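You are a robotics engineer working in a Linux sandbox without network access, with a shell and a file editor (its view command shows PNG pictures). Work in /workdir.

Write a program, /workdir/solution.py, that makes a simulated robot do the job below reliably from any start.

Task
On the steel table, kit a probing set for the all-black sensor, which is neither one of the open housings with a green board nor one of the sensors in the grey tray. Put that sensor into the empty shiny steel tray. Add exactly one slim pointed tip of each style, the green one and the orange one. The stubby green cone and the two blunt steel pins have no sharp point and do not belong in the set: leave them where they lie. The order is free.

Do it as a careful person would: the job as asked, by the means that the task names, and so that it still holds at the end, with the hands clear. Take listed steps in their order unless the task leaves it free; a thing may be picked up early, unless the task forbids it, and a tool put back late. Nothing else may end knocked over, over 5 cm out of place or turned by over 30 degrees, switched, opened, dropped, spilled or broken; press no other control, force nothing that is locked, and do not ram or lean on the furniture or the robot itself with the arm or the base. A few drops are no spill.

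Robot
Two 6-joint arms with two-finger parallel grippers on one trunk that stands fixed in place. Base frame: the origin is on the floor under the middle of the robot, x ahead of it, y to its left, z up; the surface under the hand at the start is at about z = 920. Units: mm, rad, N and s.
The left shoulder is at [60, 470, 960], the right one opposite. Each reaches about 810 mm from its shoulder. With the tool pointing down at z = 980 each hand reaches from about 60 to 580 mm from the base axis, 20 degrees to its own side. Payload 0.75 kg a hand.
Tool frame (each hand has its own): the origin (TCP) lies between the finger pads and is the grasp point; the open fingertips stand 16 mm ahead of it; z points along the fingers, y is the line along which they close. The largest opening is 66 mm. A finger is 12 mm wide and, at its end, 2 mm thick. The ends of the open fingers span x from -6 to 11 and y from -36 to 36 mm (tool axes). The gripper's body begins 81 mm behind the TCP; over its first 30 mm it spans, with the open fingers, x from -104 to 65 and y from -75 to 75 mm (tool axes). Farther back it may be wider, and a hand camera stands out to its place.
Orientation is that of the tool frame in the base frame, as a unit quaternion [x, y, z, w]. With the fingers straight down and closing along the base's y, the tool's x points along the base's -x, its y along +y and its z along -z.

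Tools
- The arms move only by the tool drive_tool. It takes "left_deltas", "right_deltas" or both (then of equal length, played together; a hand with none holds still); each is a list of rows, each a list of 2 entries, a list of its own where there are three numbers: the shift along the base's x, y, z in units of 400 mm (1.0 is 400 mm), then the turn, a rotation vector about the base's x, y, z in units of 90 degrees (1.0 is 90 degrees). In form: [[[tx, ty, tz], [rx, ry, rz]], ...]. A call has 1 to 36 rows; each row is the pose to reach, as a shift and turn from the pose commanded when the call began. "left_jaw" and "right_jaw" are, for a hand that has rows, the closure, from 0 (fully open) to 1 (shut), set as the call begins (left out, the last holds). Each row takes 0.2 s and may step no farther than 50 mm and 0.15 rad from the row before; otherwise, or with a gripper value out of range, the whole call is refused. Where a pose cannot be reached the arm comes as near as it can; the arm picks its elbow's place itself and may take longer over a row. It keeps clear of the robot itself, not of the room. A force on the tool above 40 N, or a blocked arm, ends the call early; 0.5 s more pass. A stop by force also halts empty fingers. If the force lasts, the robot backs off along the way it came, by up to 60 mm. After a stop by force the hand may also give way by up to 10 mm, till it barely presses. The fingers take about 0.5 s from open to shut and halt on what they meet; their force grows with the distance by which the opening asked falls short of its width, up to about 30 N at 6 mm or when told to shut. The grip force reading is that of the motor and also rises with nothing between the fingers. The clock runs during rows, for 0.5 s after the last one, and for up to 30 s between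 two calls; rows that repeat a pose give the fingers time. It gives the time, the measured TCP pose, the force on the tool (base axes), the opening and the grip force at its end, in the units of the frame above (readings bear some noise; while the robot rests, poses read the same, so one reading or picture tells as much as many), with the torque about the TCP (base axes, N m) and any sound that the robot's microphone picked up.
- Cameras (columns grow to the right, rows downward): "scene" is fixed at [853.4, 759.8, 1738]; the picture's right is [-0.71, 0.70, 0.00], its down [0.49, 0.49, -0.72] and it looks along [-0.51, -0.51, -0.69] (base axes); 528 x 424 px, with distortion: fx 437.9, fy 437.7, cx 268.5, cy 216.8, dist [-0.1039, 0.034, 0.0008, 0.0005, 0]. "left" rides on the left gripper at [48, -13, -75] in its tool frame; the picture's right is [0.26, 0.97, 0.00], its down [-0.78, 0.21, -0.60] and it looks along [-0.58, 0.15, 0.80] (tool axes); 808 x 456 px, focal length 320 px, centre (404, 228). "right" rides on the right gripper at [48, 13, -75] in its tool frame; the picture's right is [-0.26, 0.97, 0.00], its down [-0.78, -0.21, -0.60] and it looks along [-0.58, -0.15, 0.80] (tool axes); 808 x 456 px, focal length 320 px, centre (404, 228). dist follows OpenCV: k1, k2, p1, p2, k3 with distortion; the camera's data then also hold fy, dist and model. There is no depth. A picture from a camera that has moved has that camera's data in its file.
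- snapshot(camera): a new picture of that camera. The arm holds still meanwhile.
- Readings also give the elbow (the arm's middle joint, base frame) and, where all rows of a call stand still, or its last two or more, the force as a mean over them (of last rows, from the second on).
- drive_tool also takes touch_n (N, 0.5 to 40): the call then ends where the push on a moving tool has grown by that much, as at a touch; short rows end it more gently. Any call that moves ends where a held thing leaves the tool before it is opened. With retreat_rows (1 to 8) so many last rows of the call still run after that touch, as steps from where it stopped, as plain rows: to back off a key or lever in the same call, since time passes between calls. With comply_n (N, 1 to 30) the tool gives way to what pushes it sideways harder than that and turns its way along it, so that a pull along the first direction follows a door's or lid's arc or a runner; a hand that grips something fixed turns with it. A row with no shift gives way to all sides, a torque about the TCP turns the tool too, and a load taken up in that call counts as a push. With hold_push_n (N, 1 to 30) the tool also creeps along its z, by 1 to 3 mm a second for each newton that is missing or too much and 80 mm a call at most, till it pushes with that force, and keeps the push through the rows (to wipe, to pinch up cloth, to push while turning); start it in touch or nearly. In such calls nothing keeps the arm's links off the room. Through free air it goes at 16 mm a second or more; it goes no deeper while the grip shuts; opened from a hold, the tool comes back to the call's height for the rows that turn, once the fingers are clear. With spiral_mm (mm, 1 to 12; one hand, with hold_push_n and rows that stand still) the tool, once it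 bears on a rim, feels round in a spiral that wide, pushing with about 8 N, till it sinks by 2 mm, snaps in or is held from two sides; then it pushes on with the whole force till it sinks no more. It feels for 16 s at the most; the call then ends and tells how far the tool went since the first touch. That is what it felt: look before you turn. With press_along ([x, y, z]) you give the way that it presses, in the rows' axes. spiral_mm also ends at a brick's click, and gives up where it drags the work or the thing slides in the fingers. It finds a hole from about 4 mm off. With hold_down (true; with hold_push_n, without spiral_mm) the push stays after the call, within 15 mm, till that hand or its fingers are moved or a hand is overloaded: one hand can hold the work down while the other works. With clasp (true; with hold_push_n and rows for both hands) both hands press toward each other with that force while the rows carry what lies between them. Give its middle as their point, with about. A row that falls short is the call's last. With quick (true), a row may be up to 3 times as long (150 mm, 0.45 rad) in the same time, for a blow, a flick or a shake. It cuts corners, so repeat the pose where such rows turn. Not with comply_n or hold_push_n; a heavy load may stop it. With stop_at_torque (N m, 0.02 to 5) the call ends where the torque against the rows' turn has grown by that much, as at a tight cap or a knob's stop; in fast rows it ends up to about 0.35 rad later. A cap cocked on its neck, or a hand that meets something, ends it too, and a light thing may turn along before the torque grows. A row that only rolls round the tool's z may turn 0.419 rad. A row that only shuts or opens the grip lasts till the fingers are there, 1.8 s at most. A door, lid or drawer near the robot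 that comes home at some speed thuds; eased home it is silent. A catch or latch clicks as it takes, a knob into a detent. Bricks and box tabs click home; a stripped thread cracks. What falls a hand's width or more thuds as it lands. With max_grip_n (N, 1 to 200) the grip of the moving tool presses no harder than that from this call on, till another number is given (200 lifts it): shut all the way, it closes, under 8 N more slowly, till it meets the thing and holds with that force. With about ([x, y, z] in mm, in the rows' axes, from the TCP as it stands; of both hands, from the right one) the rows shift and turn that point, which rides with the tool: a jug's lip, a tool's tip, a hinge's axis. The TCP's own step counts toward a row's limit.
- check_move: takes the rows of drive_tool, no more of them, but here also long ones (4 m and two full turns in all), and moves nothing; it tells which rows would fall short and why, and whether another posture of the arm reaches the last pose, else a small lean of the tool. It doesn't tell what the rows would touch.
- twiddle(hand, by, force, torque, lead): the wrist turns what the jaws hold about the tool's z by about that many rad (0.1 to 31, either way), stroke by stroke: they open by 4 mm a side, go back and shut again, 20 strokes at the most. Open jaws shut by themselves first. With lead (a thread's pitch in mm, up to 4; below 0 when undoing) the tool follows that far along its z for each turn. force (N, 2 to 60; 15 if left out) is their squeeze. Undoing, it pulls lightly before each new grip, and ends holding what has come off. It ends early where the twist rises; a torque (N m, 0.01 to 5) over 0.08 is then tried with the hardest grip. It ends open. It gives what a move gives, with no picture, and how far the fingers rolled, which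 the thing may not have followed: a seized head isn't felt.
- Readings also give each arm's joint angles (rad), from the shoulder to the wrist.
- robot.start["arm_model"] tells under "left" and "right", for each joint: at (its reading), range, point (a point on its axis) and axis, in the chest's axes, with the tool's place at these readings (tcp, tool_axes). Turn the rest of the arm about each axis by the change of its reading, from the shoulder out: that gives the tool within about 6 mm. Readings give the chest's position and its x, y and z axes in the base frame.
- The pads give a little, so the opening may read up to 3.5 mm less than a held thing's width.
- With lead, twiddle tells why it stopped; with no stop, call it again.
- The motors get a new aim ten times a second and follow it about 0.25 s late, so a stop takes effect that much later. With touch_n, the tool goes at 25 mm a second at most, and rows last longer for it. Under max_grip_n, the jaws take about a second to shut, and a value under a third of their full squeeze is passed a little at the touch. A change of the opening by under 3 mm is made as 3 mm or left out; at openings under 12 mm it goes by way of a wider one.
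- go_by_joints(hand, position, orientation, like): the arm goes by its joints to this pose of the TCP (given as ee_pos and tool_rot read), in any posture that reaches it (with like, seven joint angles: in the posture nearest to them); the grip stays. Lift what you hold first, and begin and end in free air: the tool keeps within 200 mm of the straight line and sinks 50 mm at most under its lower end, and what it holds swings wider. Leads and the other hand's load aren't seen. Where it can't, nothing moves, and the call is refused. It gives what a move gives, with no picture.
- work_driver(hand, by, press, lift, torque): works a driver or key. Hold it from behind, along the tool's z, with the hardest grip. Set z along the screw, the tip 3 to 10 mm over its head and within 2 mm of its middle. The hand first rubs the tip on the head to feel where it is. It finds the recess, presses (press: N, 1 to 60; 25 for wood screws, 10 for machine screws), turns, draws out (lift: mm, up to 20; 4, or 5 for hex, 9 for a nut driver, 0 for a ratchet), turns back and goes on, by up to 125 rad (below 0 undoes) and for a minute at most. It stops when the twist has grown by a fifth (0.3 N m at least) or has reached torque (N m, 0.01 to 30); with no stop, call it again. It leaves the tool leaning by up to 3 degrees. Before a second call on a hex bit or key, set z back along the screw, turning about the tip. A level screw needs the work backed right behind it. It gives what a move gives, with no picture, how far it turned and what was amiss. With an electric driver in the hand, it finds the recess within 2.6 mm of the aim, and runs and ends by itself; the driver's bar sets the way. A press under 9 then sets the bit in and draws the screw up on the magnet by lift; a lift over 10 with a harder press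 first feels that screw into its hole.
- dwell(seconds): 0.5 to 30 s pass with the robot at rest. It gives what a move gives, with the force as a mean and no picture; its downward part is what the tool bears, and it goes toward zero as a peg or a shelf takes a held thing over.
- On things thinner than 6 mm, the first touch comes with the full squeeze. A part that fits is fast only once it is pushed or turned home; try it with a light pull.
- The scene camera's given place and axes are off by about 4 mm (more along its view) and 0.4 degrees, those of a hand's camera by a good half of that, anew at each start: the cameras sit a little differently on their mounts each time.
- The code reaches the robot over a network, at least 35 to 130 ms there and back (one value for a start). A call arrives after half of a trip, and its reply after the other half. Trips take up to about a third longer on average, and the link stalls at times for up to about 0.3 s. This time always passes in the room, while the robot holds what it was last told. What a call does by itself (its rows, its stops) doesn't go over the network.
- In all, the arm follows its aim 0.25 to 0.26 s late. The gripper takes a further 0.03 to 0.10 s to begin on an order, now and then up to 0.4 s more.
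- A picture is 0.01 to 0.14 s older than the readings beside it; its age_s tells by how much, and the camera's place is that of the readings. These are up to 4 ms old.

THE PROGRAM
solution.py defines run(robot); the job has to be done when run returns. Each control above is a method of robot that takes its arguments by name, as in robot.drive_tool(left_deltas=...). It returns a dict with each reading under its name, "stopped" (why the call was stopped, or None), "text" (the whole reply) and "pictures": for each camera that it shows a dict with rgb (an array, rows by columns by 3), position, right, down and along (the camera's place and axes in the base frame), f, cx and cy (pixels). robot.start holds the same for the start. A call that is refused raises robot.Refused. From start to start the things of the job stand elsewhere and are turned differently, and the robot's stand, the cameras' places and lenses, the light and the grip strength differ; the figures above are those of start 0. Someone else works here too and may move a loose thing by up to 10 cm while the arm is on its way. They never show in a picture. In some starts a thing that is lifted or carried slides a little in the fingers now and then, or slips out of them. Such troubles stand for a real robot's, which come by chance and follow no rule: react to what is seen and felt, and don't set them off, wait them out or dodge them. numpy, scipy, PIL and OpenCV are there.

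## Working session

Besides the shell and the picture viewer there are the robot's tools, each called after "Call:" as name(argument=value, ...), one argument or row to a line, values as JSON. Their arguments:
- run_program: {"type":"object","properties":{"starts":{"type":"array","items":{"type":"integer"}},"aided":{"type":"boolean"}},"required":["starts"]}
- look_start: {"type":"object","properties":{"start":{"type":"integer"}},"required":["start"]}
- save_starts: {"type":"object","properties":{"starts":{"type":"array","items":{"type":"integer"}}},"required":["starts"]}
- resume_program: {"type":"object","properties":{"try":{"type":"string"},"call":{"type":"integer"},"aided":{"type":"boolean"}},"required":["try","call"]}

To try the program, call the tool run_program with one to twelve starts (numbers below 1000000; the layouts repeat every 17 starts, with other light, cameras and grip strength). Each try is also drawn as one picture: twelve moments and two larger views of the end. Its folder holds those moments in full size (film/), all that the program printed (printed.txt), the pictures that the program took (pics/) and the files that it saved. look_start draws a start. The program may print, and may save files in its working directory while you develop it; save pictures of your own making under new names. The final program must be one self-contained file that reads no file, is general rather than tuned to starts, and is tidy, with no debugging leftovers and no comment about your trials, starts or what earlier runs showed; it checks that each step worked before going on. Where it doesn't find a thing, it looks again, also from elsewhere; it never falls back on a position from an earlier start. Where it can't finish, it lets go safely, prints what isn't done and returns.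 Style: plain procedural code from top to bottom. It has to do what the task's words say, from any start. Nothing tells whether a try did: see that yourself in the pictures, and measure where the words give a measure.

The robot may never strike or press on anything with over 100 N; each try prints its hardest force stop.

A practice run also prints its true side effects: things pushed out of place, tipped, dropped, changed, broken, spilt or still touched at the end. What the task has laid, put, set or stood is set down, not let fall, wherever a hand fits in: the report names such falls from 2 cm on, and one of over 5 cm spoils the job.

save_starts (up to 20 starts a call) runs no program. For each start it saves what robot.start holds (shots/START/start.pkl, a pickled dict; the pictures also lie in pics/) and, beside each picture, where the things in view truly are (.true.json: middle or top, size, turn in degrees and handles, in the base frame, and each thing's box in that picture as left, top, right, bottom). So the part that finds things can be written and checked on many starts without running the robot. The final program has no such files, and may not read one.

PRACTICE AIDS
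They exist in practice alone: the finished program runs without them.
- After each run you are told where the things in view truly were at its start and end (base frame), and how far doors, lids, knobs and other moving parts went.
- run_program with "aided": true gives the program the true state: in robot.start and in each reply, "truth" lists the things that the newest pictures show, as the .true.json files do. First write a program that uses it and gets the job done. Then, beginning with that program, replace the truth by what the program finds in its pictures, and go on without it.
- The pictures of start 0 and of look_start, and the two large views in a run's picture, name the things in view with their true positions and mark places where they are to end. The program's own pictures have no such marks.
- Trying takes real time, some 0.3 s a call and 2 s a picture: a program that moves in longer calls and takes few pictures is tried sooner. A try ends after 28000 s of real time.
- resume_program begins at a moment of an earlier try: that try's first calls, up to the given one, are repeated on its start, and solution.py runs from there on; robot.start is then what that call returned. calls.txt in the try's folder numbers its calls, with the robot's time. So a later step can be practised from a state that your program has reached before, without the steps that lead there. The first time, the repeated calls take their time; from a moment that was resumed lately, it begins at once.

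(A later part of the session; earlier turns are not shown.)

```bash
cd /workdir; for s in 1004 1006; do echo "#### $s"; grep -v 'twist' runs/012_start$s/log.txt | cut -c1-165 | head -$([ $s = 1004 ] && echo 24 || echo 90); done
```

```text
#### 1004
  look 1 t=0 wide tray: [326.9  -5.7 919.6] yaw 172 tilt 0.0 score 0.72 share 1.00
  look 2 t=0 wide sensor: [616.  156.2 920. ] yaw -175 tilt 0.0 score 0.75 share 1.00
=== kit sensor 1
   move r 12 [ 330. -470. 1110.] miss [ 0.2  1.9 -2.9] [-0.5  0.   0.1] stretch 442.0 gap 66.0
   move l 21 [ 260.   80. 1080.] miss [ 0.6 -0.1  0.4] [-0.2  0.2 -0.1] stretch 491.0 gap 66.0
  look 3 t=11 left tray: [342.1 -21.7 922.1] yaw 168 tilt 5.7 score 0.69 share 0.65 moved [ 15.3 -16.    2.1]
   move l 13 [ 528.  194. 1090.] miss [-0.8  0.9 -0.6] [ 0.1  0.3 -0.4] stretch 557.0 gap 66.0
  look 4 t=15 left sensor: [615.5 164.3 921. ] yaw -175 tilt 5.0 score 0.73 share 1.00 moved [-0.6  8.1  1. ]
  grasp [611. 151. 987.] lean 33.0 cost 0.0 [ 0  0 59] 2
   move l 8 [ 553.  184. 1035.] miss [-2.9 -0.2  1.1] [-0.1  0.1 -0.3] stretch 511.0 gap 66.0
  look 5 t=19 left sensor: [612.5 143.1 923.4] yaw -174 tilt 1.2 score 0.72 share 0.92 moved [ 0.1 -6.8  3.4]
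   move l 8 [609. 142. 987.] miss [-2.   0.3 -0.1] [ 0.2  0.3 -0.5] stretch 557.0 gap 42.9
  look 6 t=22 left sensor: [610.7 139.  925.8] yaw -174 tilt 0.7 score 0.71 share 0.54 moved [-0.3 -2.4  5.8]
  off at grasp [-5.  -2.  -3.8] True
     force [24.2, -15.6, 3.7] at [621. 141. 992.] gap 42.9
   move l 3 [608. 140. 987.] miss [ 1.6 -1.1  3.3] [-0.2 -0.7  0.2] stretch 557.0 gap 42.9
  look 7 t=24 left sensor: [608.7 139.6 921. ] yaw -173 tilt 0.6 score 0.72 share 0.49 moved [-1.3  0.7  1. ]
  off at grasp [ 4.3 -0.6 -0.1] True
     force [24.9, -15.7, 3.7] at [617. 142. 992.] gap 42.9
   move l 3 [606. 140. 987.] miss [-0.5  0.5  2.4] [ 0.1 -0.1 -0.5] stretch 555.0 gap 42.9
  look 8 t=25 left sensor: [608.2 139.1 919.9] yaw -173 tilt 0.2 score 0.72 share 0.52 moved [ 0.1  0.1 -0.1]
  off at grasp [ 0.8 -0.3  2.4] True
     force [25.1, -15.5, 1.2] at [617. 142. 992.] gap 17.2
  gripped sensor 17.2 [ 3.6 -0.  10.5]
#### 1006
  look 1 t=0 wide tray: [341.3 -58.  920. ] yaw 9 tilt 0.0 score 0.56 share 1.00
  look 2 t=0 wide sensor: [598.6 279.9 920. ] yaw -83 tilt 0.0 score 0.73 share 1.00
=== kit sensor 1
   move r 12 [ 330. -470. 1110.] miss [ 0.   1.1 -2.8] [-0.1  0.2 -0.1] stretch 442.0 gap 66.0
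   move l 22 [ 277.   29. 1080.] miss [-0.3 -0.1  0.1] [ 0.3  0.2 -0.3] stretch 533.0 gap 66.0
  look 3 t=11 left tray: [336.7 -67.2 922.3] yaw 8 tilt 4.4 score 0.65 share 0.67 moved [-4.6 -9.2  2.3]
     force [-23.6, 7.5, -13.1] at [ 534.  298. 1088.] gap 66.0
   move l 15 [ 529.  295. 1090.] miss [-0.9  2.2 -2.5] [ 0.1  0.6 -0. ] stretch 571.0 gap 66.0
  look 4 t=15 left sensor: [613.  280.7 921.5] yaw -82 tilt 1.1 score 0.72 share 1.00 moved [14.5  0.9  1.5]
  grasp [609. 283. 987.] lean 33.0 cost 0.0 [ 0  0 59] 2
   move l 11 [ 547.  306. 1035.] miss [-1.2  1.9  0.3] [-0.   0.1 -0.1] stretch 478.0 gap 66.0
  look 5 t=20 left sensor: [611.3 286.1 923.1] yaw -80 tilt 1.3 score 0.69 share 0.94 moved [0.7 3.4 3.1]
   move l 8 [607. 287. 987.] miss [0.7 1.3 0.6] [-0.1  0.2  0.2] stretch 509.0 gap 43.0
  look 6 t=23 left sensor: [604.5 286.1 919.8] yaw -79 tilt 0.8 score 0.62 share 0.52 moved [-4.2 -0.7 -0.2]
  off at grasp [ 4.6 -4.  -1.9] True
   move l 3 [602. 286. 987.] miss [-0.7  0.2  1.9] [-0.2  0.1 -0.1] stretch 503.0 gap 43.0
  look 7 t=25 left sensor: [603.2 286.2 920.6] yaw -80 tilt 0.3 score 0.61 share 0.55 moved [-0.3  0.4  0.6]
  off at grasp [0.8 0.4 1.1] True
  gripped sensor 17.6 [3.6 0.4 9.1]
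   move l 7 [ 601.  287. 1069.] miss [-1.3  0.   0.5] [ 0.2 -0.  -0.2] stretch 538.0 gap 17.6
   move l 13 [ 375.   48. 1069.] miss [0.4 1.1 0.4] [-0.2  0.2  0.4] stretch 475.0 gap 17.6
TEST drop sensor offset 4 [385.  42. 920.]
   move l 4 [ 376.   48. 1096.] miss [-1.2  1.2  0.9] [ 0.   0.1 -0. ] stretch 489.0 gap 59.4
   move l 7 [ 265.   69. 1071.] miss [-0.8  2.7  1. ] [ 0.1 -0.   0. ] stretch 405.0 gap 0.0
SLIPPED sensor [ 264.   72. 1072.]
  let go 0.0 [ 264.   72. 1072.]
   move l 5 [ 264.   72. 1117.] miss [-1.7  1.2  2.8] [-0.2 -0.1 -0.2] stretch 434.0 gap 30.0
   move l 10 [ 239.  103. 1090.] miss [1.1 0.8 2.3] [-0.5 -0.3  0.2] stretch 501.0 gap 66.0
  look 8 t=47 left sensor: NONE 0.17/0.84/1.36 0.11/1.00/1.36 0.11/1.00/1.36
   move l 12 [ 204.   77. 1125.] miss [0.1 0.8 0.8] [-0.3  0.1  0.2] stretch 535.0 gap 66.0
  look 9 t=61 left sensor: NONE 0.19/1.00/1.36 0.19/1.00/1.36 0.19/1.00/1.36
   move l 27 [ 272.  130. 1125.] miss [-1.5  3.1 -2.3] [  -3.8  -22.2 -134.2] stretch 525.0 gap 66.0
  look 10 t=79 left sensor: NONE 0.20/0.55/1.36 0.20/0.66/1.36 0.18/0.41/1.36
=== kit sensor 2
   move l 37 [ 330.  470. 1110.] miss [1.5 2.4 1.3] [0.3 0.  0.3] stretch 447.0 gap 66.0
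  look 11 t=102 wide sensor: [392.   99.6 960.8] yaw -145 tilt 90.1 score 0.68 share 1.00
   move l 17 [ 277.   29. 1080.] miss [ 0.8 -0.5  0.4] [-0.5  0.1  0.1] stretch 522.0 gap 66.0
  look 12 t=136 left tray: [332.2 -55.6 914.7] yaw 9 tilt 3.8 score 0.64 share 0.68 moved [-9.1  2.4 -5.3]
     force [-16.7, 16.5, -13.5] at [ 377.  120. 1091.] gap 66.0
   move l 7 [ 370.  119. 1090.] miss [ 0.2 -0.2 -1. ] [-0.3  0.  -0.1] stretch 560.0 gap 66.0
  look 13 t=138 left sensor: [316.6  33.2 976.6] yaw 7 tilt 120.7 score 0.58 share 0.67 moved [-75.4 -66.4  15.7]
  grasp [309.  82. 955.] lean 15.0 cost 1.7 [ 0  0 59] 2
   move l 9 [ 287.  126. 1053.] miss [ 1.2 -1.5 -2.5] [ 0.2  0.  -0.1] stretch 461.0 gap 66.0
   move l 4 [ 287.  126. 1022.] miss [-0.1 -0.6  2.1] [-0.1 -0.4  0. ] stretch 443.0 gap 66.0
  look 14 t=159 left sensor: NONE 0.27/0.83/0.73 0.26/0.69/0.73 0.26/0.73/0.73
   move l 5 [ 286.  125. 1064.] miss [ 0.5 -0.6  1.7] [0.1 0.1 0.3] stretch 468.0 gap 66.0
     force [-12.3, 20.2, -13.7] at [ 310.   50. 1090.] gap 66.0
   move l 10 [ 303.   51. 1090.] miss [-0.1 -1.7 -2.8] [ 0. -0.  0.] stretch 569.0 gap 66.0
  look 15 t=173 left sensor: [394.7  99.1 952. ] yaw -150 tilt 92.8 score 0.68 share 0.86 moved [ 78.1  65.9 -24.4]
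  grasp [363. 145. 966.] lean 1.0 cost 0.0 [ 0  0 59] 2
   move l 8 [ 343.  170. 1056.] miss [ 1.1 -2.1 -2.9] [ 0.2  0.2 -0.2] stretch 507.0 gap 66.0
   move l 3 [ 343.  170. 1043.] miss [0.2 0.1 1.1] [ 0.2 -0.1  0.1] stretch 499.0 gap 66.0
  look 16 t=192 left sensor: [394.8  99.7 966.8] yaw -147 tilt 93.1 score 0.64 share 0.77 moved [0.1 0.6 6. ]
   move l 8 [359. 143. 966.] miss [ 0.5  1.2 -3. ] [ 0.2  0.  -0. ] stretch 490.0 gap 43.0
  look 17 t=204 left sensor: [392.3  95.9 956. ] yaw -147 tilt 91.6 score 0.74 share 0.42 moved [-1.1 -3.2 -4.8]
  off at grasp [-2.7 -2.1  0.5] True
   move l 3 [360. 141. 966.] miss [ 1.2 -1.9  0.2] [ 0.1 -0.   0.2] stretch 494.0 gap 43.0
  look 18 t=206 left sensor: [391.   89.3 960.5] yaw -152 tilt 92.3 score 0.72 share 0.41 moved [-1.3 -6.5 -0.3]
  off at grasp [-2.4 -1.6 -0.1] True
  gripped sensor 15.2 [ 0.7 -0.6  7.7]
STOP left stopped in row 7 (left hand): the held thing left the tool; the commanded pose is now the measured one | sensor [368.3, 139.1, 1038.5] [4.1, -4.0, 3.7]
SLIPPED sensor [ 361.  138. 1042.]
  let go 0.0 [ 361.  138. 1042.]
     force [-16.0, 17.2, -13.7] at [ 368.  139. 1082.] gap 30.0
   move l 5 [ 361.  138. 1087.] miss [-0.1  0.  -1.8] [ 0.2  0.  -0.2] stretch 559.0 gap 30.0
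     force [-15.9, 16.1, -12.8] at [ 368.  139. 1082.] gap 66.0
     force [-14.5, 17.0, -11.0] at [ 378.  109. 1086.] gap 66.0
   move l 4 [ 371.  108. 1090.] miss [ 0.9 -0.5  0.1] [-0.2  0.1 -0.1] stretch 567.0 gap 66.0
  look 19 t=219 left sensor: [380.7 122.  917.1] yaw -92 tilt 0.8 score 0.77 share 0.77 moved [-12.1  33.2 -43.7]
=== kit sensor 3
   move l 7 [ 277.   29. 1080.] miss [-2.2  2.3 -0.6] [0.1 0.4 0. ] stretch 529.0 gap 66.0
  look 20 t=232 left tray: [337.7 -61.2 932. ] yaw 9 tilt 2.2 score 0.62 share 0.66 moved [-3.6 -3.2 12. ]
   move l 7 [ 340.  154. 1090.] miss [-1.3 -1.7 -0. ] [ 0.3  0.1 -0. ] stretch 527.0 gap 66.0
  look 21 t=234 left sensor: [384.6 127.1 913.1] yaw -93 tilt 0.3 score 0.77 share 1.00 moved [ 5.1  3.1 -6.9]
  grasp [384. 128. 987.] lean 33.0 cost 0.0 [ 0  0 59] 2
   move l 12 [ 341.  178. 1035.] miss [0.9 0.1 2.6] [0.  0.1 0.1] stretch 388.0 gap 66.0
  look 22 t=251 left sensor: [387.7 130.6 927.5] yaw -90 tilt 2.3 score 0.75 share 0.95 moved [2.7 4.4 7.5]
   move l 8 [382. 134. 987.] miss [ 2.1 -1.7  2.3] [ 0.  -0.2 -0.2] stretch 407.0 gap 43.0
  look 23 t=264 left sensor: [379.5 133.3 920.3] yaw -89 tilt 0.8 score 0.71 share 0.47 moved [-4.1  0.9  0.3]
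  off at grasp [ 6.9 -3.3 -2.1] True
   move l 3 [377. 135. 987.] miss [0.7 0.5 0.6] [ 0.  -0.   0.1] stretch 400.0 gap 43.0
  look 24 t=265 left sensor: [379.2 133.6 919.8] yaw -89 tilt 0.3 score 0.72 share 0.50 moved [ 0.6 -0.  -0.2]
  off at grasp [ 0.5 -0.4  0.7] True
  gripped sensor 17.3 [ 3.4 -0.1  8.7]
   move l 7 [ 378.  135. 1070.] miss [-0.5  0.3  1.7] [-0.1  0.1 -0. ] stretch 446.0 gap 17.3
   move l 7 [ 265.   68. 1070.] miss [-0.6 -0.5  0. ] [-0.  -0.3  0. ] stretch 408.0 gap 17.3
  look 25 t=271 left tray: [344.6 -55.6 916.4] yaw 12 tilt 0.3 score 0.69 share 0.32 moved [ 3.3  2.4 -3.6]
  place [-0. 18. 72.] lean 33.0 cost 0.0
     force [-11.0, 19.7, -9.5] at [ 343.  -40. 1066.] gap 17.3
   move l 10 [ 338.  -40. 1068.] miss [-0.5  0.1 -2.5] [ 0.4 -0.   0.2] stretch 538.0 gap 17.3
```

```bash
cd /workdir && for s in 1000 1002 1003 1007; do echo "#### $s"; grep -v 'twist\|  move \|force' runs/012_start$s/log.txt | cut -c1-150 | sed -n '/TEST/,$p'; done
```

```text
#### 1000
TEST drop sensor offset 2 [442. -16. 920.]
SLIPPED sensor [ 319.   22. 1079.]
  let go 0.0 [ 319.   22. 1079.]
  look 11 t=63 left sensor: NONE 0.22/0.85/1.69 0.20/0.85/1.69 0.18/0.85/1.69
  look 12 t=77 left sensor: [391.1  56.4 961.9] yaw 134 tilt 117.3 score 0.68 share 0.92 moved [79.2 22.4 41.9]
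=== kit sensor 2
  look 13 t=93 left tray: [401.1 -99.7 923. ] yaw 5 tilt 4.8 score 0.75 share 0.67 moved [-5.5 11.3  3. ]
  look 14 t=95 left sensor: [398.1  42.7 947.3] yaw 141 tilt 113.1 score 0.69 share 1.00 moved [  7.  -13.7 -17.5]
  grasp [400.  83. 946.] lean 10.0 cost 1.4 [ 0  0 59] 2
  look 15 t=118 left sensor: [398.1  28.2 969.5] yaw -107 tilt 123.5 score 0.59 share 0.68 moved [-2.3 -4.2  4.7]
  grasp [399.  77. 946.] lean 15.0 cost 1.7 [ 0  0 59] 2
  look 16 t=134 left sensor: [392.5  21.4 974.1] yaw 125 tilt 127.6 score 0.62 share 0.73 moved [-5.6 -6.9  3.7]
  grasp [398.  67. 942.] lean 24.0 cost 3.4 [ 0  0 59] 2
  look 17 t=151 left sensor: [388.7  35.3 978. ] yaw 118 tilt 129.3 score 0.57 share 0.66 moved [-3.8 13.9  8. ]
  look 18 t=170 left sensor: NONE 0.32/0.42/1.20 0.31/0.44/1.20 0.23/0.59/1.20
  grasp [399.  81. 942.] lean 24.0 cost 3.4 [ 0  0 59] 2
  look 19 t=207 left sensor: [328.8 177.2 961.7] yaw 96 tilt 56.0 score 0.57 share 0.62 moved [-60.  141.   -8.3]
  grasp [ 283.  178. 1003.] lean 1.0 cost 0.2 [ 0  0 59] 2
  look 20 t=245 left sensor: NONE 0.13/0.63/1.46 0.11/0.72/1.46 0.10/0.72/1.46
  look 21 t=262 left sensor: NONE 0.11/0.90/1.46 0.11/0.89/1.46 0.10/0.91/1.46
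  look 22 t=274 left sensor: NONE 0.12/0.55/1.46 0.08/0.69/1.46 0.07/0.69/1.46
  look 23 t=289 left sensor: [422.4 -19.7 967.3] yaw 124 tilt 125.2 score 0.63 share 1.00 moved [  93.6 -196.9    5.5]
=== kit sensor 3
  look 24 t=308 right tray: [ 394.5 -119.5  914. ] yaw 6 tilt 1.3 score 0.73 share 0.63 moved [-12.1  -8.5  -6. ]
  look 25 t=312 right sensor: [404.2  14.2 967.2] yaw 132 tilt 125.1 score 0.83 share 0.69 moved [-18.2  33.9  -0.7]
  grasp [371.  18. 956.] lean 33.0 cost 13.3 [  0 -35  13] 2
  look 26 t=333 right sensor: [412.   14.7 968.9] yaw 127 tilt 119.8 score 0.72 share 0.82 moved [7.8 0.7 1. ]
  look 27 t=348 right sensor: [409.3  16.3 971.2] yaw 128 tilt 119.5 score 0.77 share 0.70 moved [-2.7  1.6  2.4]
  off at grasp [ 3.9  3.1 -1.7] True
  look 28 t=350 right sensor: [408.5  15.4 970.1] yaw 128 tilt 120.7 score 0.78 share 0.82 moved [-0.9 -0.9  1.3]
  off at grasp [ 0.2 -2.1 -2. ] True
  gripped sensor 27.3 [ 1.9 -1.6  6.3]
  look 29 t=358 right tray: [ 403.  -108.3  919.6] yaw 7 tilt 1.3 score 0.72 share 0.42 moved [-3.6  2.7 -0.4]
  place [ -9. -18.  44.] lean 22.0 cost 0.0
  look 30 t=361 right tray: [ 408.5 -112.7  921.1] yaw 6 tilt 0.5 score 0.78 share 0.24 moved [ 1.9 -1.7  1.1]
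  set down at [ 2.2  0.  -2.2] 7 27.3
  let go 27.3 [ 402. -130.  962.]
  look 31 t=375 right sensor: NONE 0.29/0.86/1.73 0.27/0.90/1.73 0.27/0.90/1.73
  look 32 t=390 right sensor: NONE 0.28/1.00/1.73 0.28/1.00/1.73 0.28/1.00/1.73
  look 33 t=409 right sensor: [429.4 -82.1 972.9] yaw -180 tilt 129.1 score 0.63 share 0.99 moved [-3.8 33.2  0.1]
=== check
  look 34 t=424 right sensor: [425.4 -79.5 982.1] yaw -179 tilt 125.9 score 0.58 share 0.88 moved [-4.   2.6  6. ]
The sensor and both tips lie in the tray.
#### 1002
TEST drop sensor offset -2 [425. 128. 920.]
SLIPPED sensor [ 293.  129. 1071.]
  let go 0.0 [ 293.  129. 1071.]
  look 11 t=61 left sensor: NONE 0.12/0.93/1.75 0.11/0.93/1.75 0.10/0.94/1.75
  look 12 t=75 left sensor: NONE 0.17/0.56/1.75 0.13/0.82/1.75 0.12/0.80/1.75
  look 13 t=91 left sensor: NONE 0.50/0.14/1.75 0.20/0.39/1.75 0.19/0.39/1.75
=== kit sensor 2
  look 14 t=113 wide sensor: [405.9 198.5 972.3] yaw 173 tilt 129.1 score 0.74 share 1.00
  look 15 t=147 left tray: [388.9   7.9 917.1] yaw 99 tilt 1.8 score 0.67 share 0.68 moved [ 5.5 -4.5 -2.9]
  look 16 t=150 left sensor: [409.7 203.1 975. ] yaw 175 tilt 128.7 score 0.75 share 1.00 moved [3.8 4.6 2. ]
  grasp [411. 185. 945.] lean 15.0 cost 4.6 [  0 -35  13] 0
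  look 17 t=181 left sensor: [404.7 204.6 976.9] yaw 173 tilt 128.7 score 0.78 share 0.82 moved [-6.7  2.4  3.9]
  look 18 t=192 left sensor: NONE 0.23/0.42/1.28 0.22/0.41/1.28 0.22/0.42/1.28
  grasp [404. 187. 945.] lean 15.0 cost 4.6 [  0 -35  13] 0
  look 19 t=227 left sensor: NONE 0.21/0.75/1.28 0.21/0.75/1.28 0.21/0.75/1.28
  look 20 t=265 left sensor: [468.7 281.7 964. ] yaw -54 tilt 122.0 score 0.57 share 1.00 moved [63.4 77.4 -8.9]
  grasp [421. 292. 942.] lean 15.0 cost 1.7 [ 0  0 59] 2
  look 21 t=282 left sensor: [459.6 273.3 972.5] yaw -67 tilt 124.7 score 0.48 share 0.71 moved [-9.2 -8.3  7.7]
  look 22 t=294 left sensor: NONE 0.51/0.45/1.08 0.51/0.37/1.08 0.46/0.49/1.08
  off at grasp [-2.1 -0.1 -2.5] False
  gripped sensor 17.7 [ 3.5 -1.1  7.7]
  look 23 t=302 left tray: [378.2  14.2 916.4] yaw 99 tilt 2.6 score 0.65 share 0.52 moved [-5.3  1.8 -3.6]
  place [27.  9. 26.] lean 15.0 cost 0.0
  look 24 t=305 left tray: [386.8  14.2 914.6] yaw 100 tilt 0.9 score 0.79 share 0.31 moved [ 3.3  1.8 -5.4]
  set down at [ 3.1 -2.3  6. ] 3 17.6
  let go 17.6 [373.  35. 952.]
  look 25 t=316 left sensor: [414.5  -8.  973.2] yaw 158 tilt 129.9 score 0.59 share 0.96 moved [  4.2 -12.5   4.3]
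=== check
  look 26 t=338 right sensor: NONE 0.33/1.00/0.99 0.30/1.00/0.99 0.27/1.00/0.99
  look 27 t=351 right sensor: NONE 0.37/0.52/0.99 0.33/1.00/0.99 0.33/1.00/0.99
  look 28 t=368 right sensor: [395.2  -7.7 970.1] yaw 82 tilt 119.4 score 0.59 share 0.92 moved [-19.3   0.3  -6.2]
The sensor and both tips lie in the tray.
#### 1003
TEST drop sensor offset -1 [440.  60. 920.]
SLIPPED sensor [ 267.  114. 1069.]
  let go 0.0 [ 267.  114. 1069.]
  look 8 t=47 left sensor: NONE 0.20/0.91/1.28 0.18/0.89/1.28 0.13/0.89/1.28
  look 9 t=62 left sensor: NONE 0.17/0.79/1.28 0.17/0.79/1.28 0.17/0.79/1.28
  look 10 t=82 left sensor: NONE 0.27/0.49/1.28 0.26/0.50/1.28 0.23/0.47/1.28
=== kit sensor 2
  look 11 t=104 wide sensor: [392.7  24.8 920.1] yaw -91 tilt 0.0 score 0.76 share 1.00
  look 12 t=138 left tray: [343.5   3.5 913.5] yaw 166 tilt 3.7 score 0.69 share 0.66 moved [-6.1 10.7 -6.5]
  look 13 t=141 left sensor: [434.2  54.5 989.9] yaw 87 tilt 167.5 score 0.60 share 0.75 moved [41.5 29.8 65.9]
  grasp [400.  56. 999.] lean 6.0 cost 3.8 [  0 -35  13] 0
  look 14 t=161 left sensor: [437.2  52.7 998.1] yaw 88 tilt 167.9 score 0.61 share 0.85 moved [ 3.  -1.9  1.7]
  look 15 t=176 left sensor: [436.2  52.2 995.2] yaw 87 tilt 167.4 score 0.54 share 0.71 moved [-0.7  0.7 -1.2]
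  off at grasp [1.2 1.2 0.2] True
  gripped sensor 36.0 [4.6 1.4 8. ]
  look 16 t=185 left tray: [350.4 -13.3 928. ] yaw 165 tilt 4.0 score 0.68 share 0.44 moved [ 0.9 -6.1  8. ]
  place [ 54. -27.  80.] lean 7.0 cost 0.0
  look 17 t=190 left tray: [352.1  -3.  920.7] yaw 166 tilt 2.7 score 0.74 share 0.38 moved [2.6 4.2 0.7]
  set down at [  0.7  -1.1 -21.2] 23 35.6
  let go 35.6 [305.  31. 978.]
  look 18 t=206 left sensor: [313.1  -0.  925.4] yaw -154 tilt 0.8 score 0.74 share 0.76 moved [ -6.3  -1.6 -71. ]
=== check
  look 19 t=219 left sensor: [312.3   1.  921.9] yaw -154 tilt 0.3 score 0.76 share 1.00 moved [ 0.7 -0.5 -2.1]
The sensor and both tips lie in the tray.
#### 1007
TEST drop sensor offset 6 [465. 150. 920.]
SLIPPED sensor [ 285.  188. 1078.]
  let go 0.0 [ 285.  188. 1078.]
  look 8 t=53 left sensor: [293.1 131.8 975.7] yaw -109 tilt 126.2 score 0.61 share 0.68 moved [ 22.2 -74.   55.7]
=== kit sensor 2
  look 9 t=65 left tray: [395.8  64.1 924.9] yaw 168 tilt 2.7 score 0.69 share 0.66 moved [ 4.9 -5.4  4.9]
  look 10 t=67 left sensor: NONE 0.10/0.65/0.79 0.10/0.68/0.79 0.09/0.88/0.79
  look 11 t=83 left sensor: NONE 0.09/0.80/0.79 0.09/0.78/0.79 0.09/0.79/0.79
  look 12 t=100 left sensor: NONE 0.25/0.78/0.79 0.25/0.79/0.79 0.24/0.80/0.79
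=== kit sensor 3
  look 13 t=123 wide sensor: [486.8 206.9 920. ] yaw -145 tilt 0.0 score 0.57 share 1.00
  look 14 t=157 left sensor: [490.7 210.2 919.4] yaw -143 tilt 0.2 score 0.75 share 1.00 moved [ 4.   3.4 -0.6]
  grasp [489. 212. 987.] lean 33.0 cost 0.0 [ 0  0 59] 2
  look 15 t=176 left sensor: [489.  204.5 924.9] yaw -145 tilt 0.6 score 0.70 share 0.91 moved [-1.9 -6.4  4.9]
  look 16 t=189 left sensor: [486.4 204.1 922.8] yaw -145 tilt 0.2 score 0.73 share 0.49 moved [-3.3  0.6  2.8]
  off at grasp [ 2.8 -0.7 -4. ] True
  look 17 t=190 left sensor: [486.3 203.5 920. ] yaw -145 tilt 0.1 score 0.70 share 0.50 moved [ 0.1 -0.4  0. ]
  off at grasp [3.2 0.1 0.3] True
  gripped sensor 17.2 [6.3 0.4 8.3]
  look 18 t=197 left tray: [385.3  68.3 921.1] yaw 167 tilt 1.5 score 0.60 share 0.21 moved [-5.6 -1.1  1.1]
  place [-27.  -9.  73.] lean 34.0 cost 0.0
  look 19 t=201 left tray: [385.4  67.9 918.2] yaw 168 tilt 0.2 score 0.82 share 0.09 moved [-5.4 -1.5 -1.8]
  set down at [ 2.4 -2.2  0.3] 7 17.2
  let go 17.2 [422.  71. 994.]
  look 20 t=214 left sensor: [430.1  79.9 919.7] yaw -157 tilt 0.7 score 0.78 share 1.00 moved [ 7.5  9.6 -4.3]
=== check
  look 21 t=230 left sensor: [431.4  77.4 923.2] yaw -157 tilt 0.3 score 0.79 share 1.00 moved [ 0.4 -0.8 -0.8]
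The sensor and both tips lie in the tray.
```

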